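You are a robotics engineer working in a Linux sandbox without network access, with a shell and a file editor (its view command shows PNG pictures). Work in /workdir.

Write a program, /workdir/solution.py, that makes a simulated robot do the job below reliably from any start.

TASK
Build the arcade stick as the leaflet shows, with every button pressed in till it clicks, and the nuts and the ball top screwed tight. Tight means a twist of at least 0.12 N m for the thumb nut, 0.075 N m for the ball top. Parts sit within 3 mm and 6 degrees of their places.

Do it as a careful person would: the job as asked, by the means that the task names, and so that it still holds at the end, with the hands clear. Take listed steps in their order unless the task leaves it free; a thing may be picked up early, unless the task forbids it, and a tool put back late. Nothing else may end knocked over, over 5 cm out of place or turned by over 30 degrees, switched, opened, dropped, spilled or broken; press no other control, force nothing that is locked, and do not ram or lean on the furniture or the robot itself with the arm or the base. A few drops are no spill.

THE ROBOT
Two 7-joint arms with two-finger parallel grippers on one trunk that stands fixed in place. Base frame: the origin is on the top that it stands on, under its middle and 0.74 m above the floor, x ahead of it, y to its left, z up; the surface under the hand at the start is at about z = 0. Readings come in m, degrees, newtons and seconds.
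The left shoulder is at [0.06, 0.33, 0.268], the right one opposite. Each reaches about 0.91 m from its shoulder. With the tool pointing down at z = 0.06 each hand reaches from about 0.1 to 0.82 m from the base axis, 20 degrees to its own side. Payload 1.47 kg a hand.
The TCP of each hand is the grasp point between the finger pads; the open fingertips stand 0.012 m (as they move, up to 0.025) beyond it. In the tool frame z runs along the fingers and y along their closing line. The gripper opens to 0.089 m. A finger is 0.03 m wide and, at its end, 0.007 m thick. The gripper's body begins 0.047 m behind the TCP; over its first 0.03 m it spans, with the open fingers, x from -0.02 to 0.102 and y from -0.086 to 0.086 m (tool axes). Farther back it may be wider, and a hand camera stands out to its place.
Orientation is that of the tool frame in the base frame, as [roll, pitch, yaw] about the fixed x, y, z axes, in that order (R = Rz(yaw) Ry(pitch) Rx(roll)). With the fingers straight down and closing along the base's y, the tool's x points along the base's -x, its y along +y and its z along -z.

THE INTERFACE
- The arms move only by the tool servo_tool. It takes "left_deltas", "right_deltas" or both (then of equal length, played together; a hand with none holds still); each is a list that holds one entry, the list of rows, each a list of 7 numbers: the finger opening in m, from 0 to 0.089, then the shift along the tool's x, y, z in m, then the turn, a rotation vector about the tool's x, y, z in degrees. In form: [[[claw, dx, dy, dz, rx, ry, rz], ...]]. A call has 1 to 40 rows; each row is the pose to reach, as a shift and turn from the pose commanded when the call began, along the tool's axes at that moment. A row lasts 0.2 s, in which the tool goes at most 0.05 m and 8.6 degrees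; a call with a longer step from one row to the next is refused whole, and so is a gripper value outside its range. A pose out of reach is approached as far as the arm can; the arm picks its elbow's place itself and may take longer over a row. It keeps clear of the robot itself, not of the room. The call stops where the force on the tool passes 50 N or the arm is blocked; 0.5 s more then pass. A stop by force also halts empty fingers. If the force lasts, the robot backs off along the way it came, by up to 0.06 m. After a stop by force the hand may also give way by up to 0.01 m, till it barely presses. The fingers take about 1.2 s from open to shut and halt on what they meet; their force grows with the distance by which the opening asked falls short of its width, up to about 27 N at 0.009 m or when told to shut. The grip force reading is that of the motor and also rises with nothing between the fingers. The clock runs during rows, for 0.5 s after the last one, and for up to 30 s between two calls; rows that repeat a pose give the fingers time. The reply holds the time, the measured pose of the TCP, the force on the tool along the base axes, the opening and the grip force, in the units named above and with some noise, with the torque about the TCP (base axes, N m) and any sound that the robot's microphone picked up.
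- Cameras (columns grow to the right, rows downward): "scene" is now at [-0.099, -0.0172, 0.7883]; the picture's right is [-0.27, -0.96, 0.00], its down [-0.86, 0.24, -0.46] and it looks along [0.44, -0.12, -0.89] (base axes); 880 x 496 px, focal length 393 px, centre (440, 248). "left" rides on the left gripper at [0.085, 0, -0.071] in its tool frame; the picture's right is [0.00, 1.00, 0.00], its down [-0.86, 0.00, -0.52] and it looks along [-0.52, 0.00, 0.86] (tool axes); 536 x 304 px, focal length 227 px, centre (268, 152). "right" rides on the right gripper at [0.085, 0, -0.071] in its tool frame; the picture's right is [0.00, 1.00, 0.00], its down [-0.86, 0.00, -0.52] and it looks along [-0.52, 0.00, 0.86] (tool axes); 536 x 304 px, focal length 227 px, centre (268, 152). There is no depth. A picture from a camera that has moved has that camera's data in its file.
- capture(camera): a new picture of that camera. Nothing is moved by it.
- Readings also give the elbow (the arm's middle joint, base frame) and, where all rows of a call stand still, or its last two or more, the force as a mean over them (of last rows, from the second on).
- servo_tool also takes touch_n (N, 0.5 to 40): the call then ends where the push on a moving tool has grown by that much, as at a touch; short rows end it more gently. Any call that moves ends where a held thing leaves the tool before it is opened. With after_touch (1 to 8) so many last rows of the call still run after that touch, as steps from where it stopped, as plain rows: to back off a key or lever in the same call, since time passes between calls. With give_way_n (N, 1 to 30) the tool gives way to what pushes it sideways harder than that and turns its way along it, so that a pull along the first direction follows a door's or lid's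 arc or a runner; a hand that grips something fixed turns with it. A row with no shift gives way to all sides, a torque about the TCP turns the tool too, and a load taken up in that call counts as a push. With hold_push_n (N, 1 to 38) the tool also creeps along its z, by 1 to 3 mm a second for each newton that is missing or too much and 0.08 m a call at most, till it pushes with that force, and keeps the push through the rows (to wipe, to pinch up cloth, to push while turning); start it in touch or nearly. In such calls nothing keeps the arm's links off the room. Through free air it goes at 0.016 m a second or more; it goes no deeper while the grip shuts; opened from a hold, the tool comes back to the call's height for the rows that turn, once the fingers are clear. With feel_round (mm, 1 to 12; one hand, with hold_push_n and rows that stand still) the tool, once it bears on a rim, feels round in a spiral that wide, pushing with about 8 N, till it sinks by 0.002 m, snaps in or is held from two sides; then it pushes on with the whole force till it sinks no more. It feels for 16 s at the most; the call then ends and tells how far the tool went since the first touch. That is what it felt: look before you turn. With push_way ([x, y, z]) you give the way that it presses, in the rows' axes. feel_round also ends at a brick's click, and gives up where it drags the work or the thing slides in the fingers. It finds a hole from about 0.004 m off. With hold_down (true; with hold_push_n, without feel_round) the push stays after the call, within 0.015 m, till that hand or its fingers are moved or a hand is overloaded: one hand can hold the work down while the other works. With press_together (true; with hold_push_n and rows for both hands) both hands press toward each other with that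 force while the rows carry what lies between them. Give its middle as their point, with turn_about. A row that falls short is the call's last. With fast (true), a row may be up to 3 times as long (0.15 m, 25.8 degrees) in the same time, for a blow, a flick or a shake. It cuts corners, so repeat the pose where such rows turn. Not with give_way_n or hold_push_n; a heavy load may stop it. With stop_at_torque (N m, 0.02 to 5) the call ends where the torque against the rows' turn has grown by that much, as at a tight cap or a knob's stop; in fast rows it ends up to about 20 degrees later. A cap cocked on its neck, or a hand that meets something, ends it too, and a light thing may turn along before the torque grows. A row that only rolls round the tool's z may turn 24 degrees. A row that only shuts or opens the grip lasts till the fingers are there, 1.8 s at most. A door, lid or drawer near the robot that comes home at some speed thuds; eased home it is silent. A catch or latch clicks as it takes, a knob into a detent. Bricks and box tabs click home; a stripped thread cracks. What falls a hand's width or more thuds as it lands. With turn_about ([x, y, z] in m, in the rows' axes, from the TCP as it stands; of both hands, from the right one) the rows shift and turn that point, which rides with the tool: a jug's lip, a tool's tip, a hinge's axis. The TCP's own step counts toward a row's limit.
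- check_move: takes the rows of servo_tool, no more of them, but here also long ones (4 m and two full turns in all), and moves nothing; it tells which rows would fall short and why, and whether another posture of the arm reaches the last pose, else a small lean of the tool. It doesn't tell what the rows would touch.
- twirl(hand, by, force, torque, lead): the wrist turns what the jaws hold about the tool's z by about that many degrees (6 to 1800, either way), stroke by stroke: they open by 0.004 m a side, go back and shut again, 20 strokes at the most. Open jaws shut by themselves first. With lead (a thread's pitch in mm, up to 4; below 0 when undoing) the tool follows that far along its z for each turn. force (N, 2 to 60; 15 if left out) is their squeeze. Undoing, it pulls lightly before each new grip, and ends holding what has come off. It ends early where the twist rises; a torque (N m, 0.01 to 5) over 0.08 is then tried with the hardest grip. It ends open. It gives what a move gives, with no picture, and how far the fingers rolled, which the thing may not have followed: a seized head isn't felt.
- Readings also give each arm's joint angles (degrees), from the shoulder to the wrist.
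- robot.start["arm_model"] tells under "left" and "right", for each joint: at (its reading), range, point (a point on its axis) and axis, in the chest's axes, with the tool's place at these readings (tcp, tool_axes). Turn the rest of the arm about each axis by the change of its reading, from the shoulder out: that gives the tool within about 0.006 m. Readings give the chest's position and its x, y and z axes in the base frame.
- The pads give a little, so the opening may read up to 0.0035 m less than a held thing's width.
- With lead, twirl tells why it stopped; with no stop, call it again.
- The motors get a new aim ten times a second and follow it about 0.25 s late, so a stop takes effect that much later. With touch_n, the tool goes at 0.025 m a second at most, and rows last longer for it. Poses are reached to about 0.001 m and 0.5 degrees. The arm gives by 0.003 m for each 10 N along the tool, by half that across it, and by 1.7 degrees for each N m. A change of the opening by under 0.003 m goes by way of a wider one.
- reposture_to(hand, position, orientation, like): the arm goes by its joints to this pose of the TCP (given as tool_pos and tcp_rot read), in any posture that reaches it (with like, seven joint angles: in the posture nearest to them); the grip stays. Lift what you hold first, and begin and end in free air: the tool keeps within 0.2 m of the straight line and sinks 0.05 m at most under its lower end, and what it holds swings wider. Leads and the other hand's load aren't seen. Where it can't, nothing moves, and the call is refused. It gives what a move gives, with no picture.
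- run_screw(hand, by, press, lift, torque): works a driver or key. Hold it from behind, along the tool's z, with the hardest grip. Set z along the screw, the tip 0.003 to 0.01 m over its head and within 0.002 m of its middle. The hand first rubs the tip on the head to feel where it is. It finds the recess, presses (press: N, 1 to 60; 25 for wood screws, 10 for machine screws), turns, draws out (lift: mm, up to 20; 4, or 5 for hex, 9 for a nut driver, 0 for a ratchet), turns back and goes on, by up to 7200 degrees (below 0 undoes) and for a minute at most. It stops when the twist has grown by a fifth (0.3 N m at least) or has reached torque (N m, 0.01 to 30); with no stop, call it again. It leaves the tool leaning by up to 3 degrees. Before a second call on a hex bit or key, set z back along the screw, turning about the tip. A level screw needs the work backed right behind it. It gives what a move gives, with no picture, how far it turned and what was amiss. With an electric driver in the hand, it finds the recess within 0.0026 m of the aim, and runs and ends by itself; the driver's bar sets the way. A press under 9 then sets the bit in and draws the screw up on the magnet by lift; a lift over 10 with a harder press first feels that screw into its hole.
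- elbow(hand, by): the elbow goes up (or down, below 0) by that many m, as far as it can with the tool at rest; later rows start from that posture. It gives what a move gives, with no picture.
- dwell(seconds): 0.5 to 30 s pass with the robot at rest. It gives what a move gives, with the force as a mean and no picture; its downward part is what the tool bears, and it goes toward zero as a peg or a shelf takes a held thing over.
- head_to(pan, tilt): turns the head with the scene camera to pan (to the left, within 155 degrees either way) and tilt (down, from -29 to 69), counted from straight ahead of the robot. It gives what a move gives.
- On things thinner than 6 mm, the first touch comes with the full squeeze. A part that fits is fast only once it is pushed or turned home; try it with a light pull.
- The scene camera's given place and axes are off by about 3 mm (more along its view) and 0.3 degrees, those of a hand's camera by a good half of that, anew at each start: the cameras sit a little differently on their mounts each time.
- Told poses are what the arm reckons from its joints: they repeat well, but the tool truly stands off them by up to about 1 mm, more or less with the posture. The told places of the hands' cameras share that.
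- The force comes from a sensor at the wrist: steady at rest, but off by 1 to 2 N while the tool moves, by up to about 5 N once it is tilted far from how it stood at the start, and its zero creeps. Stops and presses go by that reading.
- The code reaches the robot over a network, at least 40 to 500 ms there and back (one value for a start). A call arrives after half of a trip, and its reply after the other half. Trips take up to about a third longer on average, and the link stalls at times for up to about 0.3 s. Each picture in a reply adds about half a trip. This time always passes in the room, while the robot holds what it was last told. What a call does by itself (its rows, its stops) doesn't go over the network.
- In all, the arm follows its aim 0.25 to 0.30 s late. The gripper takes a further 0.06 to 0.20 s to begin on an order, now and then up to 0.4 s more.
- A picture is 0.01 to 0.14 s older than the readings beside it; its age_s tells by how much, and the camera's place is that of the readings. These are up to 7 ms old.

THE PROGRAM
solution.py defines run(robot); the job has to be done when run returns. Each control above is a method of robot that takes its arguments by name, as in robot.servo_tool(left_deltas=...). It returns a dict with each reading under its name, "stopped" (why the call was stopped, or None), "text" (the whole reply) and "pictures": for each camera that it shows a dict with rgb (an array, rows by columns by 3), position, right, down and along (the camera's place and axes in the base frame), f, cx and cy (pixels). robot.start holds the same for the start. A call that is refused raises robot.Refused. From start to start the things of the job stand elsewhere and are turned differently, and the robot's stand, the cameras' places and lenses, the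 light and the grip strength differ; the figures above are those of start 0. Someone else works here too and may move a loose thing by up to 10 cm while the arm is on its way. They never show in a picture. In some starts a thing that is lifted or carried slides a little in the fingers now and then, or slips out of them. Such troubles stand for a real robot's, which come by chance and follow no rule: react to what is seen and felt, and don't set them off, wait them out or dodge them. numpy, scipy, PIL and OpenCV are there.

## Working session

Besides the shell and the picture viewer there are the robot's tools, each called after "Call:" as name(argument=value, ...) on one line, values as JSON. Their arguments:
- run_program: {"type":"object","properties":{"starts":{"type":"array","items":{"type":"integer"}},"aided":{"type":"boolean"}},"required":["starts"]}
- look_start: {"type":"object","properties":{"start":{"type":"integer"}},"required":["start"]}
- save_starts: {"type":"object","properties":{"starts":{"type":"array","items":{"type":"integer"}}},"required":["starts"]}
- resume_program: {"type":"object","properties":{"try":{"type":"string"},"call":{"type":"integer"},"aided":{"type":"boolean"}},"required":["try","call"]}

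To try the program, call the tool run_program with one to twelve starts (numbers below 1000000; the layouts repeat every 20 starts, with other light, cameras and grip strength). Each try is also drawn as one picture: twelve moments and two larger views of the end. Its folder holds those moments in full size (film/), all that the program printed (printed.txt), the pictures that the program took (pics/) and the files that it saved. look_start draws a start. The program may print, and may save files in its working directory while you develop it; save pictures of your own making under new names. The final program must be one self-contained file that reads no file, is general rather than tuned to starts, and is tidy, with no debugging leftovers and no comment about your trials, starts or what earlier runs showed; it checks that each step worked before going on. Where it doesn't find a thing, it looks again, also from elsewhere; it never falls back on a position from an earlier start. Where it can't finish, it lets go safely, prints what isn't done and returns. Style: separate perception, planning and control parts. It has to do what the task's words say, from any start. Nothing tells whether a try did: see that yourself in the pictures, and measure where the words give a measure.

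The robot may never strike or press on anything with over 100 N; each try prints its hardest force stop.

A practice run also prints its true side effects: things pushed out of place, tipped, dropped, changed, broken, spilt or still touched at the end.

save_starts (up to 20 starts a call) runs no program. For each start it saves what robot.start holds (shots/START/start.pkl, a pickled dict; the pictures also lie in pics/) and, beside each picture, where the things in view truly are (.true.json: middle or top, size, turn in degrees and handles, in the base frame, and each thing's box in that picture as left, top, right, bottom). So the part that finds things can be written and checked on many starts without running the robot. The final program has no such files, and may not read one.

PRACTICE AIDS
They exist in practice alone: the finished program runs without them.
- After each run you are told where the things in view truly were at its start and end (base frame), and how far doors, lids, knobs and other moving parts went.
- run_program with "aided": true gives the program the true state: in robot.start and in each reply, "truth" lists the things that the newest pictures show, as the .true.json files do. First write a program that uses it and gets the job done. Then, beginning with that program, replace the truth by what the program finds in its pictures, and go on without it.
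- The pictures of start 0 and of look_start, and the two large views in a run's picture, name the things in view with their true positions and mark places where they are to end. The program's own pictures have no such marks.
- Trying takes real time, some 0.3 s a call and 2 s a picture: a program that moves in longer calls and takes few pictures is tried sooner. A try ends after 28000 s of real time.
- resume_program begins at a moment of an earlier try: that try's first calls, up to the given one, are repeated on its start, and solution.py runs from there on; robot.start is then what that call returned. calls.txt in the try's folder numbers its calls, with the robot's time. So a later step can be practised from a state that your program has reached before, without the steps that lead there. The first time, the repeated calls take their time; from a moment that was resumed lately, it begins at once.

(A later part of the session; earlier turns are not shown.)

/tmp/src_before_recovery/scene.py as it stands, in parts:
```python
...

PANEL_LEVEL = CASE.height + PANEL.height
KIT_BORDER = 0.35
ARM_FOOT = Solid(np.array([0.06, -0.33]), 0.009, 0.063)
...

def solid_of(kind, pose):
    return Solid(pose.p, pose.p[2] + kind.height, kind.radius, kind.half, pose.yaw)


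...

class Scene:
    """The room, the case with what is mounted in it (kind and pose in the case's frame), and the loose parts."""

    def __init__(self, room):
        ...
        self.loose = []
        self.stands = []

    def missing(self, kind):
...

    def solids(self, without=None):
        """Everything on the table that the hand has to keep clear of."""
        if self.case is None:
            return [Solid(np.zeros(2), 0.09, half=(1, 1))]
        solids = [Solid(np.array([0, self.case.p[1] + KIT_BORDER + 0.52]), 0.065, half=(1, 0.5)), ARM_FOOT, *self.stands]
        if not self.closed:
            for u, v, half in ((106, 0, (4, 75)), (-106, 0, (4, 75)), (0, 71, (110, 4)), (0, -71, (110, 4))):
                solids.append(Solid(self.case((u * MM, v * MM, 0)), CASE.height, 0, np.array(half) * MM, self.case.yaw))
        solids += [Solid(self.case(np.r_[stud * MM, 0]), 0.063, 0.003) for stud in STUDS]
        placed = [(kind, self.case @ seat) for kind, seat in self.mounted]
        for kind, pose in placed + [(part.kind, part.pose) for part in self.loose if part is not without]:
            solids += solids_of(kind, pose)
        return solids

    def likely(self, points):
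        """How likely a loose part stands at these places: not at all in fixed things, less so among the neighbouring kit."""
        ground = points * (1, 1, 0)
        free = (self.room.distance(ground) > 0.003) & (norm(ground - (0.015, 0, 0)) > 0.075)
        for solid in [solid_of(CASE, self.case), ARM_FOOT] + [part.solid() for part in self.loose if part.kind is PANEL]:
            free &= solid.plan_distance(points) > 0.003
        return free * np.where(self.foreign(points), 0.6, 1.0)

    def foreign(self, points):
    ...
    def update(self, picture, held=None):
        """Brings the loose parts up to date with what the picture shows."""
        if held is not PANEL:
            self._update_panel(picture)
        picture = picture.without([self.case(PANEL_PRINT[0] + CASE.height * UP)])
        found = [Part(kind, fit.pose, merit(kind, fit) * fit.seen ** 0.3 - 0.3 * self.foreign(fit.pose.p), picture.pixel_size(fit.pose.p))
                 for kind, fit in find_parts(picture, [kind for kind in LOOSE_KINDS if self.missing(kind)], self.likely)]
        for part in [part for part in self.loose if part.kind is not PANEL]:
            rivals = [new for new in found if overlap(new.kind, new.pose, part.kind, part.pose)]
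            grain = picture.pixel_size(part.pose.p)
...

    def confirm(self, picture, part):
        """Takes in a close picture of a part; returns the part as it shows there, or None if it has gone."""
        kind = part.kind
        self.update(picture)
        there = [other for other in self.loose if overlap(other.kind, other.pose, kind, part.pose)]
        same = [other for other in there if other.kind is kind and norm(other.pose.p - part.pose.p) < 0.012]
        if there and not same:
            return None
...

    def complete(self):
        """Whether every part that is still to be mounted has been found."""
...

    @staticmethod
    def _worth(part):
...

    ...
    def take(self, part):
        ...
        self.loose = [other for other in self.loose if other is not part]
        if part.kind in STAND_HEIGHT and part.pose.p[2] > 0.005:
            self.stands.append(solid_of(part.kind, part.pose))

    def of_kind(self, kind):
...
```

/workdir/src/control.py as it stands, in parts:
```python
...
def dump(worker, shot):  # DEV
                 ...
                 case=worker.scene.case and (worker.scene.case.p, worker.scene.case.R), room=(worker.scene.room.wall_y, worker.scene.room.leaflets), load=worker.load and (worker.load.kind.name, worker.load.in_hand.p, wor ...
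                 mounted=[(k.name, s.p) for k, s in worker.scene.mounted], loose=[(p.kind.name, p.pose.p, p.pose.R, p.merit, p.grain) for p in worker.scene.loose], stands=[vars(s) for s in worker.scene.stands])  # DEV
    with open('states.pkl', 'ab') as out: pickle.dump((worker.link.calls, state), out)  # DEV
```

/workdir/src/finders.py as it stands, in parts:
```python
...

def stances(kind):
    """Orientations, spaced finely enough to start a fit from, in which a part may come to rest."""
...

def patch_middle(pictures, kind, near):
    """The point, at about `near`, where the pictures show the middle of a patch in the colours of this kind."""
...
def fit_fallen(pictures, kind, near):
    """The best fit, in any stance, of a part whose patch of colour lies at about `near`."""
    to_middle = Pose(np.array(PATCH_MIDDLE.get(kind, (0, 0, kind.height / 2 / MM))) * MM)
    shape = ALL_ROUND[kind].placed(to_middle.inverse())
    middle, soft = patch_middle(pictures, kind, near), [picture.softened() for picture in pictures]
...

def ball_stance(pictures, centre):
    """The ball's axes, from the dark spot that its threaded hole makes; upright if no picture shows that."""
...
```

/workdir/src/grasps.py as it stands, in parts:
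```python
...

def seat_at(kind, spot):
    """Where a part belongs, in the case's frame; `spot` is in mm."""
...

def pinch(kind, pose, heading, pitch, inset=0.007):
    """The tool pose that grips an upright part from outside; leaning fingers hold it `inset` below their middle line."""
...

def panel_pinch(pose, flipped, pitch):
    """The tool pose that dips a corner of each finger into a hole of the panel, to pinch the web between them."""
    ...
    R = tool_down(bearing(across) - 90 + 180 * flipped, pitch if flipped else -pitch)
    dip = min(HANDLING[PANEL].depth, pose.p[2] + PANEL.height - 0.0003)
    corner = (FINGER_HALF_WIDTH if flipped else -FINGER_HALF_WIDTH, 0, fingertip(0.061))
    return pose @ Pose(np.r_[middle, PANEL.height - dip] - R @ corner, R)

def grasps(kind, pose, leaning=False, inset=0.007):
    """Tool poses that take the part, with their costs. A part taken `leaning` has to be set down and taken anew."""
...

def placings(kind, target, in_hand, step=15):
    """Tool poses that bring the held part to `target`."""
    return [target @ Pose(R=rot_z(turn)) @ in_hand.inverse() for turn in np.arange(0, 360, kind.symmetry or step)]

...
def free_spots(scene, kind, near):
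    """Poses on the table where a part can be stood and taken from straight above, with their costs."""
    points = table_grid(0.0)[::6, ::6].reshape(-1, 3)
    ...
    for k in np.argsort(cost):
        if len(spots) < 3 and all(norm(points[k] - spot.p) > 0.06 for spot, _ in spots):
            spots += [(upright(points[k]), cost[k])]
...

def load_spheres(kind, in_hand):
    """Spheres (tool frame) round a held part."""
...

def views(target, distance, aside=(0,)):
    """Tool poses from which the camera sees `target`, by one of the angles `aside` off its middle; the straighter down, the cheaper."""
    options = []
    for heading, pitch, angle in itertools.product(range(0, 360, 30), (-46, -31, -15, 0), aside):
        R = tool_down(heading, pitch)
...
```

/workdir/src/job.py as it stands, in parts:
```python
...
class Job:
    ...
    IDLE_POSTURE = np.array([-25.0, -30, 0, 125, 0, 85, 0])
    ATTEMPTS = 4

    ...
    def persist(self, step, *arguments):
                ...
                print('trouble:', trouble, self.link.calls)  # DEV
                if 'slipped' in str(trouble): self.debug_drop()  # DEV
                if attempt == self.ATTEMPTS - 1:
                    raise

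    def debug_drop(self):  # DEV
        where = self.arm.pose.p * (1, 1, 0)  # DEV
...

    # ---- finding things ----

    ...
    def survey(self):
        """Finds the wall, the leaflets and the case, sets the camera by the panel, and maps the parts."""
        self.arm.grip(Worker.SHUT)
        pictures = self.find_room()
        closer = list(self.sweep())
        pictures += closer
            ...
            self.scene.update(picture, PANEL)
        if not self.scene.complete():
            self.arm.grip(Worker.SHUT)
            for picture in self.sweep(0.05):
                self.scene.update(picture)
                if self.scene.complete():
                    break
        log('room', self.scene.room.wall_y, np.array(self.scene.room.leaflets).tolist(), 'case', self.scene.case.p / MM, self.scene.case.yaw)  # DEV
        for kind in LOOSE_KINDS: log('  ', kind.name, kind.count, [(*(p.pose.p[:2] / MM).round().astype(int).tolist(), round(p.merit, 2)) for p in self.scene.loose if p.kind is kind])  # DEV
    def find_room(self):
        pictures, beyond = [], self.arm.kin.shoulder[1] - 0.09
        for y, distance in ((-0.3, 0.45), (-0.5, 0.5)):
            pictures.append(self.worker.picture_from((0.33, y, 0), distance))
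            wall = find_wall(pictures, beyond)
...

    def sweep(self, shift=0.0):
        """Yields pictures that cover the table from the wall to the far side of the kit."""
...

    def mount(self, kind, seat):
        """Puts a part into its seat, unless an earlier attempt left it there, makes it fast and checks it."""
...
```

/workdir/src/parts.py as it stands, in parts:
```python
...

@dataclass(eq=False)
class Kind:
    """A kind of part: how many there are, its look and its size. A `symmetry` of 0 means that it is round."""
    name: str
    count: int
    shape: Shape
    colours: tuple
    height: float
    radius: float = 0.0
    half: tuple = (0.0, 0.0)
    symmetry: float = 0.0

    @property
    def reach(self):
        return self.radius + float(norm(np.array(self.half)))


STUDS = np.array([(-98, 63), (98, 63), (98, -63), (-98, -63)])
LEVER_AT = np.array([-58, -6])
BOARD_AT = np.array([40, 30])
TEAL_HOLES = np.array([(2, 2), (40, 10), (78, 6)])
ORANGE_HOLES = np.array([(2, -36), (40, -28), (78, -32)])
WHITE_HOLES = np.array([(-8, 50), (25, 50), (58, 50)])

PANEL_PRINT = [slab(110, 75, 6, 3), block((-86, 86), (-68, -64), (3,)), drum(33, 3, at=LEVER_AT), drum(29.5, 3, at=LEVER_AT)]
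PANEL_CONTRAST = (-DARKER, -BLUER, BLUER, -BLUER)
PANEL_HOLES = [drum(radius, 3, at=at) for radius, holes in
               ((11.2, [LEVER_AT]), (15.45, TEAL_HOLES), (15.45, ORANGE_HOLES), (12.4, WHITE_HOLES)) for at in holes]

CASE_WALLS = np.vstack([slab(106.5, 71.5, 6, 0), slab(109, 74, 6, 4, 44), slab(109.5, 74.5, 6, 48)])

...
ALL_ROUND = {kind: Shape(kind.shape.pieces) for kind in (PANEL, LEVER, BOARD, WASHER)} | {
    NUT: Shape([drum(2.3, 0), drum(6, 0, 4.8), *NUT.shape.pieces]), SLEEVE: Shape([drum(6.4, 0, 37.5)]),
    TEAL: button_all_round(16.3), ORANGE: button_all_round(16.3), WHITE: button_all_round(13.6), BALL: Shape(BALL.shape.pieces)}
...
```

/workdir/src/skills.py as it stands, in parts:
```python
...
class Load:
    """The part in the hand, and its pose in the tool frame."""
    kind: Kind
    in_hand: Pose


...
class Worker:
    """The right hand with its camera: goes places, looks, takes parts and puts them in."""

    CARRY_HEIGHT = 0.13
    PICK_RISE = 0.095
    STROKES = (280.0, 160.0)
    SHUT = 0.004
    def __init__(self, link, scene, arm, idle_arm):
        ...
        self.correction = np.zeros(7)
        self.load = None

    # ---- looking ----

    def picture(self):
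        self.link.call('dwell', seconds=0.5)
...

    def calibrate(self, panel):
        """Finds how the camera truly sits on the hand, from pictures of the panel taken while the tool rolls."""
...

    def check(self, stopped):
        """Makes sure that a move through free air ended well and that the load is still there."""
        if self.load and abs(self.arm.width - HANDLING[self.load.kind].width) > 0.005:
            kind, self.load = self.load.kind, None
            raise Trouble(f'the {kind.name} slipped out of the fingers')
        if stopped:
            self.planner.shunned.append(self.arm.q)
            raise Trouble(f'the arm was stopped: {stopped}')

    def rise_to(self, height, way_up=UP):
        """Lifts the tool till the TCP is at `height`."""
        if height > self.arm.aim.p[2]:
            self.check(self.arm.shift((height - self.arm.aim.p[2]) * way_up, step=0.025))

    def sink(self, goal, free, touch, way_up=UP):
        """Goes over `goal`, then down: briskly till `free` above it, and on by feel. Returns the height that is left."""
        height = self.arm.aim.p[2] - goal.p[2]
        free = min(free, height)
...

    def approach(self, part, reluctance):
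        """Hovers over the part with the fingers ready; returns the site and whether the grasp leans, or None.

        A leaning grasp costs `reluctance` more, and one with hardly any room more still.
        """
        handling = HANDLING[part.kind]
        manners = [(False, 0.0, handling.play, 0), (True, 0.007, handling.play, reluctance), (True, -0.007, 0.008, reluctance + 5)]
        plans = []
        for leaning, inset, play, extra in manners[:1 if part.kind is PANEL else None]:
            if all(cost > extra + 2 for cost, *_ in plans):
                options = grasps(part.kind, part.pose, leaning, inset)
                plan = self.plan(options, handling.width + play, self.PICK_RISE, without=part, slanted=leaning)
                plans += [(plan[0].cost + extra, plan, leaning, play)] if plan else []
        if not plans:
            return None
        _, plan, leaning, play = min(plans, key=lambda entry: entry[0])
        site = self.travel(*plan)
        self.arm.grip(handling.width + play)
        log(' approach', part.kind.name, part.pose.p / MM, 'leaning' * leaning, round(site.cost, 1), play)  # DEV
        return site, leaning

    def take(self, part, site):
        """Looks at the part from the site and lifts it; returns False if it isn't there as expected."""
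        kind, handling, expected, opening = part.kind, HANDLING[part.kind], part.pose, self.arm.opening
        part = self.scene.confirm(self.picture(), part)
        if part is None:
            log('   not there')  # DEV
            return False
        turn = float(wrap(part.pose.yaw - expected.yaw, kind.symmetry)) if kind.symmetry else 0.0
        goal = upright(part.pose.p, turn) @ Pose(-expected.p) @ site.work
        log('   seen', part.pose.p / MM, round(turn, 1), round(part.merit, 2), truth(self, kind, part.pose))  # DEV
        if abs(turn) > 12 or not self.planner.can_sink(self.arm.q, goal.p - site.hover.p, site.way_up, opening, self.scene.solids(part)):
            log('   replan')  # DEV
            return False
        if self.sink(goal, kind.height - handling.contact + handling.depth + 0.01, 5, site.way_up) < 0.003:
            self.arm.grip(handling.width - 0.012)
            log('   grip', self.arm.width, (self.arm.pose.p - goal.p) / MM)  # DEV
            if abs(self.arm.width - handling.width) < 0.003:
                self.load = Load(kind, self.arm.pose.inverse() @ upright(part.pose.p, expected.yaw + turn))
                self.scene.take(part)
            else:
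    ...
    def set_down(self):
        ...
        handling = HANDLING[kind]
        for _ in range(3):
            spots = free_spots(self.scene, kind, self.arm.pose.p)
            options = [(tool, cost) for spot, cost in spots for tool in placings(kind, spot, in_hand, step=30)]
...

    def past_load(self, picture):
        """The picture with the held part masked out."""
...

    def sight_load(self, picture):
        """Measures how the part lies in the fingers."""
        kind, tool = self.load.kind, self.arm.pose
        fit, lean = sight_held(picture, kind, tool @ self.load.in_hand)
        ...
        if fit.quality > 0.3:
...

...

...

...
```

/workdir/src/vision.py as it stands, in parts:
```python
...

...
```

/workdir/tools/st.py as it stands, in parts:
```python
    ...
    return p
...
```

View /workdir/view/m.png

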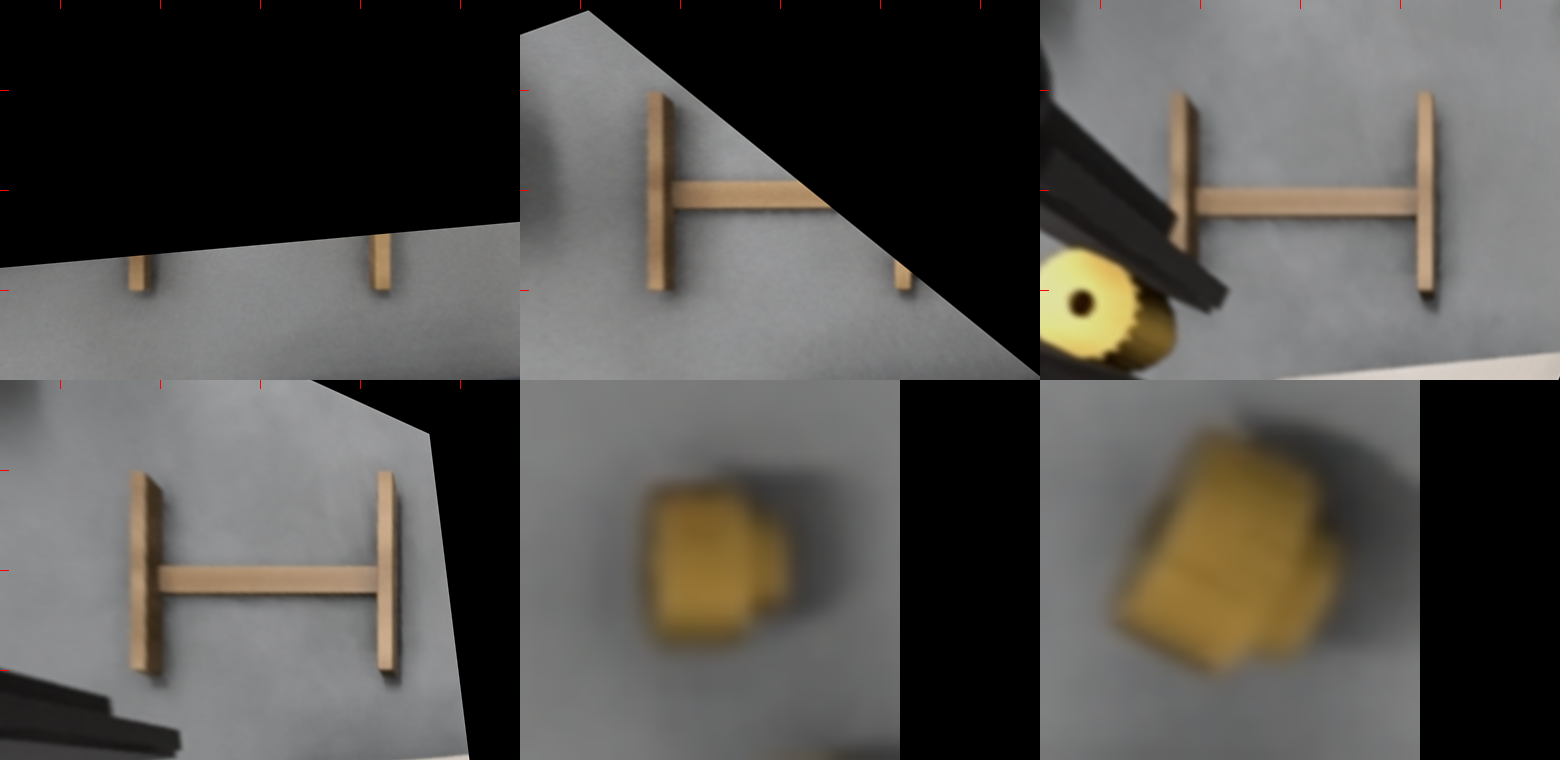

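```bash
cd /workdir && python3 - <<'E'
import sys; sys.path.insert(0,'/workdir/tools')
from ed import edit
edit('parts.py',[('drum(6, 0, 4.8), *NUT','drum(6.7, 0, 4.8), *NUT')])
edit('finders.py',[
(('def patch_middle(','def ball_stance('),'''def patch_middle(pictures, kind, near, stiffness):
    """The point where the pictures show the middle of a patch in the colours of this kind; `stiffness` holds it at `near`."""
    radius = min(np.hypot(kind.reach, kind.height / 2), 0.04) + 0.005
    for grown in (1.7, 1.3, 1, 1):
        across, eyes = [np.diag(stiffness)], [near]
        for picture in pictures:
            rays = unit(picture.rays(np.argwhere(picture.coloured(kind.colours))[:, ::-1]))
            rays = rays[norm(np.cross(rays, near - picture.eye)) < grown * radius]
            if len(rays):
                ray = unit(rays.mean(0))
                across.append(np.eye(3) - np.outer(ray, ray))
                eyes.append(picture.eye)
        near = np.linalg.solve(np.sum(across, 0), np.einsum('kij,kj->i', across, eyes))
    return near


def fit_fallen(pictures, kind, near, floor):
    """The best fit, in any stance, of a part whose patch of colour lies at about `near`, on the `floor` or on something higher."""
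    to_middle = Pose(np.array(PATCH_MIDDLE.get(kind, (0, 0, kind.height / 2 / MM))) * MM)
    shape, soft = ALL_ROUND[kind].placed(to_middle.inverse()), [picture.softened() for picture in pictures]
    span = {PANEL: 0.003, LEVER: 0.024}.get(kind, 0.01)
    on_floor, aloft = (patch_middle(pictures, kind, near, (0.01, 0.01, hold)) for hold in (100, 0.02))
    starts = []
    for R in stances(kind):
        resting = floor - (np.vstack(shape.pieces) @ R[2]).min()
        shifts = [disc_of_shifts(span, 0.002) + (*on_floor[:2], resting)]
        shifts += [disc_of_shifts(0.004, 0.002) + aloft + dz * UP for dz in (-0.004, 0, 0.004) if aloft[2] + dz > resting]
        starts.append(best_shift(soft, shape, Pose(R=R), np.vstack(shifts), 60))
    fits = [refine(pictures, shape, pose, ANY_WAY, (4, 2.5, 1.5, 1.5)) for _, pose in sorted(starts, key=lambda entry: -entry[0])[:10]]
    fit = max(fits, key=lambda fit: fit.quality * min(fit.seen + 0.3, 1))
    if kind is BALL:
        fit.pose.R = ball_stance(pictures, fit.pose.p)
    return Fit(fit.pose @ to_middle.inverse(), fit.quality, fit.seen)


'''),
])
edit('vision.py',[
('''def best_shift(''','''def disc_of_shifts(span, step):
    ticks = np.arange(-int(span / step), int(span / step) + 1) * step
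    return np.array([(x, y, 0) for x in ticks for y in ticks if np.hypot(x, y) <= span + step / 2])


def best_shift('''),
('''    ticks = np.arange(-int(span / step), int(span / step) + 1) * step
    shifts = np.array([(x, y, 0) for x in ticks for y in ticks if np.hypot(x, y) <= span + step / 2])
    tries =''','''    shifts = disc_of_shifts(span, step)
    tries ='''),
])
edit('scene.py',[
('''PANEL_LEVEL = CASE.height + PANEL.height
''','''CASE_FLOOR = 0.008
PANEL_LEVEL = CASE.height + PANEL.height
'''),
(('@dataclass(eq=False)\nclass Part:','def solid_of'),'''@dataclass(eq=False)
class Part:
    """A loose part; `merit` tells how sure the find is, and `grain` is the size of a pixel in the picture that showed it.

    A `fallen` one was fitted from several sides, and may lie any way and at any height.
    """
    kind: Kind
    pose: Pose
    merit: float
    grain: float
    fallen: bool = False

    @property
    def standing(self):
        return self.pose.tilt < 0.1

    @property
    def turn_shows(self):
        """Whether a turn about the vertical changes how the part looks and is to be taken."""
        return bool(self.kind.symmetry) or self.kind is not BALL and abs(self.pose.R[2, 2]) < 0.95

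    def solids(self):
        if self.standing:
            return solids_of(self.kind, self.pose)
        points = corners(self.kind, self.pose)
        centre, size, yaw = cv2.minAreaRect(points[:, :2].astype(np.float32))
        return [Solid(np.array(centre), points[:, 2].max(), 0.005, np.array(size) / 2 - 0.005, yaw)]


'''),
('''class Scene:
    """The room, the case with what is mounted in it (kind and pose in the case's frame), and the loose parts."""
''','''def stand_under(kind, pose):
    """The wooden stand that the panel or the washer lies on."""
    if kind is WASHER:
        return [Solid(pose.p, 0.014, 0.014)]
    rails = [Solid(pose((u, 0, 0)), 0.012, 0.002, (0.004, 0.05), pose.yaw) for u in (-0.062, 0.062)]
    return rails + [Solid(pose.p, 0.004, 0.0, (0.062, 0.008), pose.yaw)]


class Scene:
    """The room, the case with what is mounted in it (kind and pose in the case's frame), and the loose parts.

    `homes` are the poses in which parts were taken from their stands. Of the `upset` kinds, a part has been out of hand,
    so a new find need not stand upright. `decoys` are patches of colour (kind and place) that turned out to be no part.
    """
'''),
('''        self.stands = []
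''','''        self.homes = {}
        self.upset = set()
        self.decoys = []
'''),
(('    def solids(self, without=None):','    def likely'),'''    def solids(self, without=None):
        """Everything on the table that the hand has to keep clear of."""
        if self.case is None:
            return [Solid(np.zeros(2), 0.09, half=(1, 1))]
        solids = [Solid(np.array([0, self.case.p[1] + KIT_BORDER + 0.52]), 0.065, half=(1, 0.5)), ARM_FOOT]
        if not self.closed:
            for u, v, half in ((106, 0, (4, 75)), (-106, 0, (4, 75)), (0, 71, (110, 4)), (0, -71, (110, 4))):
                solids.append(Solid(self.case((u * MM, v * MM, 0)), CASE.height, 0, np.array(half) * MM, self.case.yaw))
        solids += [Solid(self.case(np.r_[stud * MM, 0]), 0.063, 0.003) for stud in STUDS]
        solids += [solid for kind, pose in self.homes.items() for solid in stand_under(kind, pose)]
        solids += [solid for kind, seat in self.mounted for solid in solids_of(kind, self.case @ seat)]
        solids += [solid for part in self.loose if part is not without for solid in part.solids()]
        if without is not None and without.fallen:
            foot = corners(without.kind, without.pose)[:, 2].min()
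            solids = [solid for solid in solids if solid.top > foot + 0.004 or solid.plan_distance(without.pose.p) > 0]
        return solids

    def floor_at(self, points):
        """The height of the table, or of the case's floor or the panel, at these places."""
        return (solid_of(CASE, self.case).plan_distance(points) < 0) * (PANEL_LEVEL if self.closed else CASE_FLOOR)

'''),
('''[part.solid() for part in self.loose if part.kind is PANEL]:''','''[part.solids()[0] for part in self.of_kind(PANEL)]:'''),
('''        if held is not PANEL:
            self._update_panel(picture)
        picture = picture.without([self.case(PANEL_PRINT[0] + CASE.height * UP)])
''','''        if held is not PANEL and PANEL not in self.upset:
            self._update_panel(picture)
        fallen = [corners(part.kind, part.pose) for part in self.loose if part.fallen]
        picture = picture.without([self.case(PANEL_PRINT[0] + CASE.height * UP), *fallen])
'''),
('''        for part in [part for part in self.loose if part.kind is not PANEL]:
            rivals''','''        found = [new for new in found if new.kind not in self.upset
                 or any(norm(new.pose.p - part.pose.p) < 0.012 for part in self.of_kind(new.kind) if not part.fallen)]
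        for part in [part for part in self.loose if part.kind is not PANEL and not part.fallen]:
            rivals'''),
('''        kind = part.kind
        self.update(picture)
        there =''','''        kind = part.kind
        self.update(picture)
        if part.fallen:
            return self._confirm_fallen(picture, part)
        there ='''),
(('    def complete(self):','    @staticmethod'),'''    def _confirm_fallen(self, picture, part):
        self.loose.remove(part)
        fit = refine([picture], ALL_ROUND[part.kind], part.pose, SLIDE_AND_TURN if part.turn_shows else SLIDE, (4, 2.5, 1.5, 1.5))
        log('   fallen seen', (fit.pose.p - part.pose.p) / MM, round(fit.quality, 2), round(fit.seen, 2))  # DEV
        if fit.quality < 0.35:
            return None
        part.pose = fit.pose
        self.loose.append(part)
        return part

    def lacking(self, kind):
        """Whether fewer parts of this kind have been found than are still to be mounted."""
        return len(self.of_kind(kind)) < self.missing(kind)

    def past_known(self, picture, kind):
        """The picture without the parts that are accounted for, to seek one of this kind in."""
        known = [corners(part.kind, part.pose) for part in self.loose if part.merit > 0.8 and part.kind is not PANEL or part.kind is kind]
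        return picture.without(known + [piece for other in self.mounted if other[0] is not PANEL for piece in self.showing(*other)])

    def strays(self, picture, kind):
        """The places where the picture seems to show a further part of this kind, in any stance; the likeliest first."""
        picture, fits = self.past_known(picture, kind), []
        for floor in {0.0, float(self.floor_at(self.case.p))}:
            level = floor + (0.025 if kind in (PANEL, LEVER) else min(kind.height / 2, 0.015))
            colour, cells = colour_from_above([picture], level, kind.colours), table_grid(level)
            colour *= (self.floor_at(cells) == floor) * (self.room.distance(cells) > 0)
            for place in peaks(cv2.filter2D(colour, -1, colour_filter(kind)), 0.08, 0.03, 3 if kind.symmetry else 6):
                if all(other is not kind or norm(decoy[:2] - place[:2]) > 0.02 for other, decoy in self.decoys):
                    fits.append(fit_fallen([picture], kind, place + level * UP, floor))
        fits = [fit for fit in fits if fit.quality > 0.35 and colour_share(picture, ALL_ROUND[kind], fit.pose, kind.colours) > least_colour(kind)]
        log('   strays', kind.name, [(*(f.pose.p / MM).round().astype(int).tolist(), round(f.pose.tilt), round(f.quality, 2), round(f.seen, 2)) for f in fits])  # DEV
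        return [fit.pose(patch_of(kind)) for fit in sorted(fits, key=lambda fit: -fit.quality * fit.seen)]

    def identify(self, pictures, kind, place):
        """Takes in close pictures of a stray patch; returns whether it is a part of this kind."""
        pictures, floor = [self.past_known(picture, kind) for picture in pictures], float(self.floor_at(place))
        fit = fit_fallen(pictures, kind, place, floor) if pictures else Fit(Pose(), 0.0, 0.0)
        log('   identify', kind.name, fit.pose.p / MM, 'axis', fit.pose.R[:, 2], round(fit.pose.tilt, 1), round(fit.quality, 2), round(fit.seen, 2))  # DEV
        if fit.quality < 0.45:
            self.decoys.append((kind, place))
            return False
        pose = fit.pose
        if pose.tilt < (3 if kind is PANEL else 12):
            pose = upright(pose.p, pose.yaw)
            pose = pose.raised(floor - pose.p[2]) if pose.p[2] < floor + 0.003 else pose
        self.loose = [part for part in self.loose if part.merit > 0.8 or norm(part.pose.p[:2] - place[:2]) > 0.025]
        self.loose.append(Part(kind, pose, 2.0, 0.001, fallen=True))
        return True

'''),
('''        if part.kind in STAND_HEIGHT and part.pose.p[2] > 0.005:
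            self.stands.append(solid_of(part.kind, part.pose))
''','''        if part.kind in STAND_HEIGHT and part.pose.p[2] > 0.005 and not part.fallen:
            self.homes[part.kind] = part.pose
'''),
])
edit('finders.py',[
('''def stances(kind):''','''def patch_of(kind):
    """The middle of the part's patch of colour, in the part's frame."""
    return np.array(PATCH_MIDDLE.get(kind, (0, 0, kind.height / 2 / MM))) * MM


def least_colour(kind):
    return 0.02 if kind is PANEL else 0.6 * LEAST_COLOUR.get(kind, 0.45)


def stances(kind):'''),
('''Pose(np.array(PATCH_MIDDLE.get(kind, (0, 0, kind.height / 2 / MM))) * MM)
''','''Pose(patch_of(kind))
'''),
])

edit('grasps.py',[
(('def pinch(','def panel_pinch'),'''def fingers_at(point, R, width, depth, inset, floor):
    """The tool pose with axes R whose fingertips reach `depth` beyond `point` and stay above `floor`.

    Leaning fingers hold the point `inset` below their middle line.
    """
    lower_edge = np.sign(np.round(-R[2, 0], 3))
    tool = Pose(point - R @ (lower_edge * inset, 0, fingertip(width) - depth), R)
    return tool.raised(max(floor - lowest_finger(tool, width), 0))


def lowest_finger(tool, width):
    return tool([(x, 0, fingertip(width)) for x in (-FINGER_HALF_WIDTH, FINGER_HALF_WIDTH)])[:, 2].min()


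def pinch(kind, pose, heading, pitch, inset=0.0, floor=0.0):
    """The tool pose that grips an upright part from outside."""
    handling = HANDLING[kind]
    depth = min(handling.depth, 0.005) if pitch else handling.depth
    floor += min(0.0015, handling.contact - 0.0017)
    return fingers_at(pose.raised(handling.contact).p, tool_down(heading, pitch), handling.width, depth, inset, floor)


'''),
('''    dip = min(HANDLING[PANEL].depth, pose.p[2] + PANEL.height - 0.0003)
''','''    dip = min(HANDLING[PANEL].depth, pose((*middle, PANEL.height))[2] - 0.0003)
'''),
(('def grasps(','def placings'),'''def grasps(kind, pose, pitches=(0,), inset=0.0, floor=0.0):
    """Tool poses that take an upright part, with their costs."""
    if kind is PANEL:
        return [(panel_pinch(pose, flipped, pitch), abs(pitch - 42) / 4 + flipped) for flipped in (0, 1) for pitch in (42, 36, 48)]
    headings = pose.yaw + np.arange(0, 360, {LEVER: 90, BOARD: 180}.get(kind, 15))
    return [(pinch(kind, pose, heading, pitch, inset, floor), lean_cost(pitch)) for heading in headings for pitch in pitches]


def lean_cost(pitch):
    return abs(pitch) / 15 + (pitch < 0)


def closing_lines(kind, pose):
    """The ways to close the fingers on a part that lies any way: level lines, with the width and the point to grip at."""
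    handling, axis = HANDLING[kind], pose.R[:, 2]
    waist = pose((0, 0, min(handling.contact, 0.022)))
    if kind.symmetry:
        ways = [([pose.R[:, k]], 2 * kind.half[k], waist) for k in (0, 1)]
    elif kind is BALL or abs(axis[2]) > 0.95:
        ways = [(rot_z(np.arange(0, 180, 15))[:, 0], handling.width, waist)]
    else:
        ways = [([unit(np.cross(UP, axis))], handling.width, waist), ([axis], kind.height, pose((0, 0, kind.height / 2)))]
    return [(lines, width, point) for lines, width, point in ways if abs(lines[0][2]) < 0.35]


def righting_grasps(kind, pose, lines, width, point):
    """Tool poses that take a fallen part, the cheaper the more upright it can be set down from them."""
    floor, options = corners(kind, pose)[:, 2].min() + 0.0015, []
    for line, side, pitch in itertools.product(lines, (90, -90), (0, *LEANS)):
        tool = fingers_at(point, tool_down(bearing(line) + side, pitch), width, 0.005, 0.004, floor)
        options.append((tool, lean_cost(pitch) + min(cost for _, cost in footings(kind, tool, tool.inverse() @ pose))))
    return options


@dataclass
class Manner:
    """A way to take a part: tool poses with costs, what the grip will read, and how much wider the fingers come down.

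    Unless the manner is `direct`, the part has to be set down and taken anew.
    """
    options: list
    width: float
    play: float
    cost: float = 0.0
    direct: bool = False


def manners(part, reluctance):
    """The ways to take the part, the cheapest first; leaning to take an upright one costs `reluctance` more."""
    kind, pose, handling = part.kind, part.pose, HANDLING[part.kind]
    if kind is PANEL:
        return [Manner(grasps(kind, pose), handling.width, handling.play, direct=True)]
    if not part.standing:
        return [Manner(righting_grasps(kind, pose, lines, width, point), width, play, cost)
                for play, cost in ((handling.play, 0), (0.007, 4)) for lines, width, point in closing_lines(kind, pose)]
    floor = pose.p[2] * part.fallen
    return [Manner(grasps(kind, pose, floor=floor), handling.width, handling.play, direct=True),
            Manner(grasps(kind, pose, LEANS, 0.007, floor), handling.width, handling.play, reluctance),
            Manner(grasps(kind, pose, LEANS, -0.007, floor), handling.width, 0.008, reluctance + 5)]


def footings(kind, taken, in_hand):
    """Tool poses that rest the held part on the table at the origin, with their costs.

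    It is stood upright if the tool needn't lean too far for that; else it gets a quarter turn, or lies as it was `taken`.
    """
    lay = (taken @ in_hand).R
    axis = np.cross(lay[:, 2], UP)
    turns = [rot_vec(unit(axis) * Pose(R=lay).tilt)] + [rot_vec(angle * taken.R[:, 1]) for angle in (0, 90, -90)] * (Pose(R=lay).tilt > 25)
    options = []
    for turn in turns:
        pose = Pose(R=turn @ lay)
        tool = pose.raised(-corners(kind, pose)[:, 2].min()) @ in_hand.inverse()
        fall, lean = max(-lowest_finger(tool, HANDLING[kind].width), 0), 180 - tool.tilt
        if lean < 66 and not 1 < pose.tilt < 60:
            options.append((tool.raised(fall), pose.tilt / 8 + lean / 30 + 150 * fall))
    return options or [(Pose(-(taken @ in_hand).p * (1, 1, 0)) @ taken, 30.0)]


'''),
('''def seat_at(''','''LEANS = (-58, -48, -35, -20, 20, 35, 48, 58)


def seat_at('''),
('''def placings(kind, target, in_hand, step=15):''','''def placings(kind, target, in_hand):'''),
('''kind.symmetry or step)]''','''kind.symmetry or 15)]'''),
('''    """Poses on the table where a part can be stood and taken from straight above, with their costs."""''','''    """Places on the table where a part can be stood and taken from straight above, with their costs."""'''),
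(('        if len(spots) < 3','def load_spheres'),'''        if len(spots) < 3 and all(norm(points[k] - spot) > 0.06 for spot, _ in spots):
            spots.append((points[k], cost[k]))
    return spots


'''),
('''def views(target, distance, aside=(0,)):''','''def views(target, distance, aside=(0,), pitches=(-46, -31, -15, 0)):'''),
('''range(0, 360, 30), (-46, -31, -15, 0), aside)''','''range(0, 360, 30), pitches, aside)'''),
])

edit('skills.py',[
('''    """The part in the hand, and its pose in the tool frame."""
    kind: Kind
    in_hand: Pose
''','''    """The part in the hand, its pose in the tool frame, and the tool's pose when it was taken."""
    kind: Kind
    in_hand: Pose
    taken: Pose
'''),
('''    """The right hand with its camera: goes places, looks, takes parts and puts them in."""
''','''    """The right hand with its camera: goes places, looks, takes parts and puts them in.

    `lost_at` is the place round which a part has to be sought, after it fell or was not where it had been.
    """
'''),
('''        self.load = None

    # ---- looking ----
''','''        self.load = None
        self.lost_at = None

    # ---- looking ----
'''),
('''    def calibrate(self''','''    def pictures_round(self, target, distance):
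        """Up to three close pictures of a place, each from another side."""
        options, pictures = views(target, distance, pitches=(0, -8)), []
        self.arm.grip(FULL_OPEN)
        while options and len(pictures) < 3 and (plan := self.plan(options, FULL_OPEN, 0.0)):
            self.travel(*plan)
            pictures.append(self.picture())
            options = [(tool, cost) for tool, cost in options if norm(tool(CAMERA_IN_TOOL.p) - pictures[-1].eye) > 0.6 * distance]
        return pictures

    def calibrate(self'''),
(('    def check(self, stopped):','    def rise_to'),'''    def check(self, stopped):
        """Makes sure that a move through free air ended well and that the load is still there."""
        if self.load and self.arm.width < self.arm.opening + 0.003:
            kind = self.load.kind
            self.lose(kind, (self.arm.pose @ self.load.in_hand).p)
            self.arm.grip(self.arm.opening + 0.018)
            raise Trouble(f'the {kind.name} slipped out of the fingers')
        if stopped:
            self.planner.shunned += [self.arm.q] * ('left the tool' not in stopped)
            raise Trouble(f'the arm was stopped: {stopped}')

    def lose(self, kind, place):
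        """Notes that a part lies somewhere round `place`, in any stance."""
        self.load, self.lost_at = None, place * (1, 1, 0)
        self.scene.upset.add(kind)

'''),
(('    def approach(self, part, reluctance):','    def past_load'),'''    def approach(self, part, reluctance):
        """Hovers over the part with the fingers ready; returns the site and the manner of taking it, or None."""
        plans = []
        for manner in manners(part, reluctance):
            if all(cost > manner.cost + 2 + min(extra for _, extra in manner.options) for cost, *_ in plans):
                plan = self.plan(manner.options, manner.width + manner.play, self.PICK_RISE, without=part, slanted=not manner.direct)
                plans += [(plan[0].cost + manner.cost, plan, manner)] if plan else []
        if not plans:
            log(' no grasp', part.kind.name, part.pose.p / MM)  # DEV
            return None
        _, plan, manner = min(plans, key=lambda entry: entry[0])
        site = self.travel(*plan)
        self.arm.grip(manner.width + manner.play)
        log(' approach', part.kind.name, part.pose.p / MM, 'leaning' * (not manner.direct), round(180 - site.work.tilt), round(site.cost, 1), manner.width, manner.play)  # DEV
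        return site, manner

    def take(self, part, site, manner):
        """Looks at the part from the site and lifts it; returns False if it isn't there as expected."""
        kind, expected, opening = part.kind, part.pose, self.arm.opening
        part = self.scene.confirm(self.picture(), part)
        if part is None:
            log('   not there')  # DEV
            self.lost_at = expected.p * (1, 1, 0) if self.scene.lacking(kind) else None
            return False
        turn = float(wrap(Pose(R=part.pose.R @ expected.R.T).yaw, kind.symmetry or 360)) if part.turn_shows else 0.0
        motion = upright(part.pose.p, turn) @ Pose(-expected.p)
        goal = motion @ site.work
        log('   seen', part.pose.p / MM, round(turn, 1), round(part.merit, 2), truth(self, kind, part.pose))  # DEV
        if abs(turn) > 12 or not self.planner.can_sink(self.arm.q, goal.p - site.hover.p, site.way_up, opening, self.scene.solids(part)):
            log('   replan')  # DEV
            return False
        if self.sink(goal, part.solids()[0].top - lowest_finger(goal, manner.width) + 0.014, 5, site.way_up) < 0.003:
            self.arm.grip(manner.width - 0.012)
            log('   grip', self.arm.width, (self.arm.pose.p - goal.p) / MM)  # DEV
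            if abs(self.arm.width - manner.width) < (0.003 if part.standing else 0.005):
                self.load = Load(kind, self.arm.pose.inverse() @ motion @ expected, self.arm.pose)
            else:
                self.arm.grip(opening)
        else: log('   sink short', (self.arm.pose.p - goal.p) / MM)  # DEV
        self.scene.take(part)
        if self.load is None:
            self.lose(kind, part.pose.p)
        self.rise_to(site.hover.p[2], site.way_up)
        return self.load is not None

    def release(self, play):
        self.load = None
        self.arm.grip(self.arm.width + play)

    def set_down(self):
        """Lays the panel back on its stand, and any other part on a free spot of the table, as upright as it can."""
        load, play = self.load, HANDLING[self.load.kind].play
        if load.kind is PANEL and PANEL in self.scene.homes:
            site = self.visit([(self.scene.homes[PANEL] @ load.in_hand.inverse(), 0.0)], self.arm.width + play, self.PICK_RISE)
        else:
            site = self.hover_over_free_spot(play)
        self.sink(site.work.raised(-0.002), 0.014, 3)
        pose = self.arm.pose @ load.in_hand
        log('   set down', pose.p / MM, round(pose.tilt), round(180 - site.work.tilt), 'fall', round(corners(load.kind, pose)[:, 2].min() / MM, 1))  # DEV
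        self.release(play)
        if load.kind in self.scene.upset:
            self.lose(load.kind, pose.p)
        else:
            self.scene.loose.append(Part(load.kind, upright(pose.p * (1, 1, 0), pose.yaw), 2.0, 0.002, fallen=load.kind in STAND_HEIGHT))
        self.rise_to(site.hover.p[2], site.way_up)

    def hover_over_free_spot(self, play):
        kind, in_hand = self.load.kind, self.load.in_hand
        tools = footings(kind, self.load.taken, in_hand)
        for _ in range(3):
            options = [(upright(spot, turn) @ tool, cost + extra) for spot, cost in free_spots(self.scene, kind, self.arm.pose.p)
                       for turn in range(0, 360, 30) for tool, extra in tools]
            site = self.visit(options, self.arm.width + play, self.PICK_RISE)
            self.scene.update(self.past_load(self.picture()), kind)
            if room_at(self.scene, (site.work @ in_hand).p) > kind.reach + 0.01:
                return site
        raise Trouble('there is no free spot on the table')

'''),
(('    def sight_load(self','    def sight_case'),'''    def sight_load(self, picture):
        """Measures how the part lies in the fingers; one that hangs askew is set down."""
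        kind, tool = self.load.kind, self.arm.pose
        fit = sight_held(picture, kind, tool @ self.load.in_hand)
        log('   held', ((tool.inverse() @ fit.pose).p - self.load.in_hand.p) / MM, fit.pose.p / MM, round(fit.pose.yaw, 1), 'lean', round(fit.pose.tilt, 1), round(fit.quality, 2), round(fit.seen, 2), truth(self, kind, fit.pose))  # DEV
        if fit.quality > 0.3:
            self.load.in_hand = tool.inverse() @ fit.pose
        if fit.quality <= 0.3 or fit.pose.tilt > 5:
            self.put_aside(f'the {kind.name} hangs askew in the fingers')

    def put_aside(self, reason):
        """Sets the held part down, to be looked at and taken anew."""
        self.scene.upset.add(self.load.kind)
        self.set_down()
        raise Trouble(reason)

'''),
('''        for _ in range(4):
            if site is None:''','''        for _ in range(3):
            if site is None:'''),
('''        raise Trouble(f'the {kind.name} does not go in')
''','''        return self.put_aside(f'the {kind.name} does not go in')
'''),
])

edit('job.py',[
('ATTEMPTS = 4','ATTEMPTS = 6'),
('''                if 'slipped' in str(trouble): self.debug_drop()  # DEV
''',''),
(('    def debug_drop(self):','    # ---- finding things ----'),''),
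('''        if not self.scene.complete():
            self.arm.grip(Worker.SHUT)
            for picture in self.sweep(0.05):
                self.scene.update(picture)
                if self.scene.complete():
                    break
''','''        further = self.sweep(0.05)
        while any(map(self.scene.lacking, LOOSE_KINDS)) and (picture := next(further, None)):
            self.scene.update(picture)
'''),
('''        self.arm.grip(Worker.SHUT)
        pictures = self.find_room()
''','''        pictures = self.find_room()
'''),
('''        pictures, beyond = [], self.arm.kin.shoulder[1] - 0.09
''','''        pictures, beyond = [], self.arm.kin.shoulder[1] - 0.09
        self.arm.grip(Worker.SHUT)
'''),
(('    def sweep(self, shift=0.0):','    def mount('),'''    def look_at(self, places):
        """Yields pictures from above those of these places that the arm can reach."""
        for x, y in places:
            if self.arm.opening > Worker.SHUT:
                self.arm.grip(Worker.SHUT)
            plan = self.worker.plan(views(np.array([x, y, 0]), 0.29), self.arm.width, 0.0)
            if plan is not None:
                self.worker.travel(*plan)
                yield self.worker.picture()

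    def sweep(self, shift=0.0):
        """Yields pictures that cover the table from the wall to the far side of the kit."""
        rows = self.scene.room.wall_y + np.array([0.61, 0.375, 0.14]) + shift
        return self.look_at([(0.4 - shift, y) for y in rows] + [(0.14 + shift, y) for y in rows[::-1]])

    def examine(self, picture, kind):
        """Looks closely at what may be a stray part of this kind in the picture; returns whether one was found."""
        for place in self.scene.strays(picture, kind)[:3]:
            if self.scene.identify(self.worker.pictures_round(place, 0.19 + kind.reach), kind, place):
                log('   ', truth(self.worker, kind, self.scene.loose[-1].pose))  # DEV
                return True
        return False

    def seek_lost(self, kind):
        """Looks for the part round the place where it was lost."""
        near, self.worker.lost_at = self.worker.lost_at[:2], None
        log('SEEK', kind.name, near / MM, self.link.calls)  # DEV
        for picture in self.look_at(near + [(0, 0), (0.1, -0.06), (-0.1, 0.06)]):
            if self.examine(picture, kind):
                return

    # ---- mounting ----

    def go_for(self, kind, reluctance):
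        """Hovers over a part of this kind; where none is known or in reach, looks the table over from several places."""
        if self.worker.lost_at is not None:
            self.seek_lost(kind)
        sweeps = itertools.chain(self.sweep(0.05), self.sweep())
        out_of_reach = []
        while True:
            for part in self.scene.candidates(kind):
                reached = None if part in out_of_reach else self.worker.approach(part, reluctance)
                if reached is not None:
                    return (part, *reached)
                out_of_reach.append(part)
            picture = next(sweeps, None)
            if picture is None:
                raise Trouble(f'no {kind.name} is to be seen within reach')
            self.scene.update(picture)
            if self.scene.lacking(kind):
                self.examine(picture, kind)

    def fetch(self, kind):
        """Ends with a part of this kind held the way it is put in."""
        reluctance = 3
        for _ in range(10):
            part, site, manner = self.go_for(kind, reluctance)
            if part.kind is not kind:
                self.scene.update(self.worker.picture())
            elif self.worker.take(part, site, manner):
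                if manner.direct:
                    return
                self.worker.set_down()
                reluctance = 20
        raise Trouble(f'the {kind.name} could not be taken')

'''),
])
edit('control.py',[
("stands=[vars(s) for s in worker.scene.stands])","homes=[(k.name, p.p, p.R) for k, p in worker.scene.homes.items()], upset=[k.name for k in worker.scene.upset], truth=worker.link.reply.get('truth'))"),
("p.merit, p.grain) for p in worker.scene.loose]","p.merit, p.grain, p.fallen) for p in worker.scene.loose]"),
])
s=open('/workdir/tools/st.py').read()
s=s.replace("sc.stands=[Solid(**d) for d in s['stands']]","sc.homes={KN[k]:Pose(a,b) for k,a,b in s.get('homes',[])}; sc.upset={KN[k] for k in s.get('upset',[])}; p.truth=s.get('truth') or r.get('truth')")
s=s.replace("Pose(*s['load'][1:]))","Pose(*s['load'][1:]),tool)")
open('/workdir/tools/st.py','w').write(s)
E
sed -i 's/c+(.005,-.004,.003))/c+(.005,-.004,.003),0.)/g' tools/fallen_bench.py; python3 tools/fallen_bench.py
```

```text
thumb nut      true tilt   0 fit   2.7 q 0.77 seen 1.00 err [0.36 0.29 1.1 ] low 0.7 0.3s | one:   0.1 q 0.93 seen 1.00
teal button    true tilt  84 fit  84.8 q 0.64 seen 1.00 err [-1.14  0.72  0.03] low -0.1 0.3s | one: 131.0 q 0.51 seen 1.00
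shaft sleeve   true tilt  90 fit  45.0 q 0.62 seen 0.59 err [ 4.72 -0.83  6.55] low -4.2 0.2s | one:  45.0 q 0.23 seen 0.12
white button   true tilt  84 fit  82.9 q 0.48 seen 0.76 err [ 0.79 -5.66  0.44] low -0.2 0.3s | one: 138.2 q 0.58 seen 0.76
thumb nut      true tilt   0 fit   2.5 q 0.91 seen 1.00 err [ 1.02  0.43 -0.49] low -0.8 0.3s | one:   0.1 q 0.94 seen 1.00
orange button  true tilt  84 fit 134.7 q 0.46 seen 1.00 err [1.47 3.89 2.14] low -0.3 0.2s | one: 134.7 q 0.46 seen 1.00
dust washer    true tilt   0 fit   2.9 q 0.88 seen 0.74 err [-0.66 -0.02 -1.05] low -2.0 0.2s | one:  25.0 q 0.97 seen 0.41
encoder board  true tilt  90 fit  90.3 q 0.32 seen 1.00 err [13.93  7.58 14.72] low 1.6 1.3s | one:  94.6 q 0.43 seen 1.00
lever unit     true tilt   0 fit   1.1 q 0.80 seen 0.85 err [-0.26  0.03 -1.09] low -0.6 0.8s | one:   1.0 q 0.93 seen 0.68
teal button    true tilt   0 fit   4.4 q 0.60 seen 0.43 err [-0.74 -0.04 -1.5 ] low -2.1 0.3s | one:   0.3 q 0.34 seen 0.16
orange button  true tilt 180 fit 179.1 q 0.63 seen 0.54 err [ 0.68 -0.15  3.67] low 3.8 0.3s | one: 133.3 q 0.53 seen 0.47
thumb nut      true tilt   0 fit   1.7 q 0.78 seen 1.00 err [ 0.13 -0.15  0.18] low -0.1 0.3s | one:   0.1 q 0.95 seen 1.00
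teal button    true tilt  84 fit  91.1 q 0.67 seen 0.50 err [ 1.58 -1.18  1.57] low 1.5 0.3s | one:  90.0 q 0.00 seen 0.00
shaft sleeve   true tilt   0 fit   1.9 q 0.80 seen 1.00 err [ 0.6  -0.13 -2.66] low -2.6 0.2s | one:  42.0 q 0.77 seen 1.00
white button   true tilt  84 fit 132.4 q 0.42 seen 0.64 err [ 3.57 -1.89  3.98] low 0.5 0.3s | one:  46.0 q 0.48 seen 0.62
thumb nut      true tilt   0 fit   2.7 q 0.87 seen 1.00 err [ 1.25  0.56 -0.38] low -0.8 0.3s | one:   0.1 q 0.93 seen 1.00
orange button  true tilt  84 fit 104.3 q 0.51 seen 1.00 err [-1.12  0.9  -2.84] low -4.0 0.3s | one: 141.8 q 0.47 seen 1.00
encoder board  true tilt   0 fit   1.3 q 0.79 seen 0.90 err [ 0.88  0.15 -1.5 ] low -1.8 1.1s | one:   2.1 q 0.87 seen 0.80
lever unit     true tilt   0 fit   1.3 q 0.79 seen 0.92 err [ 0.98 -0.43 -2.08] low -1.7 0.7s | one: 177.6 q 0.56 seen 0.77
thumb nut      true tilt  90 fit  45.4 q 0.52 seen 1.00 err [ 0.13 -0.03 -2.29] low -4.8 0.3s | one:   2.3 q 0.58 seen 1.00
teal button    true tilt 180 fit 179.5 q 0.63 seen 1.00 err [0.89 0.07 0.79] low 1.0 0.3s | one: 178.5 q 0.65 seen 1.00
white button   true tilt   0 fit   1.9 q 0.80 seen 1.00 err [0.46 0.3  0.96] low 1.0 0.3s | one:   0.3 q 0.89 seen 1.00
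```

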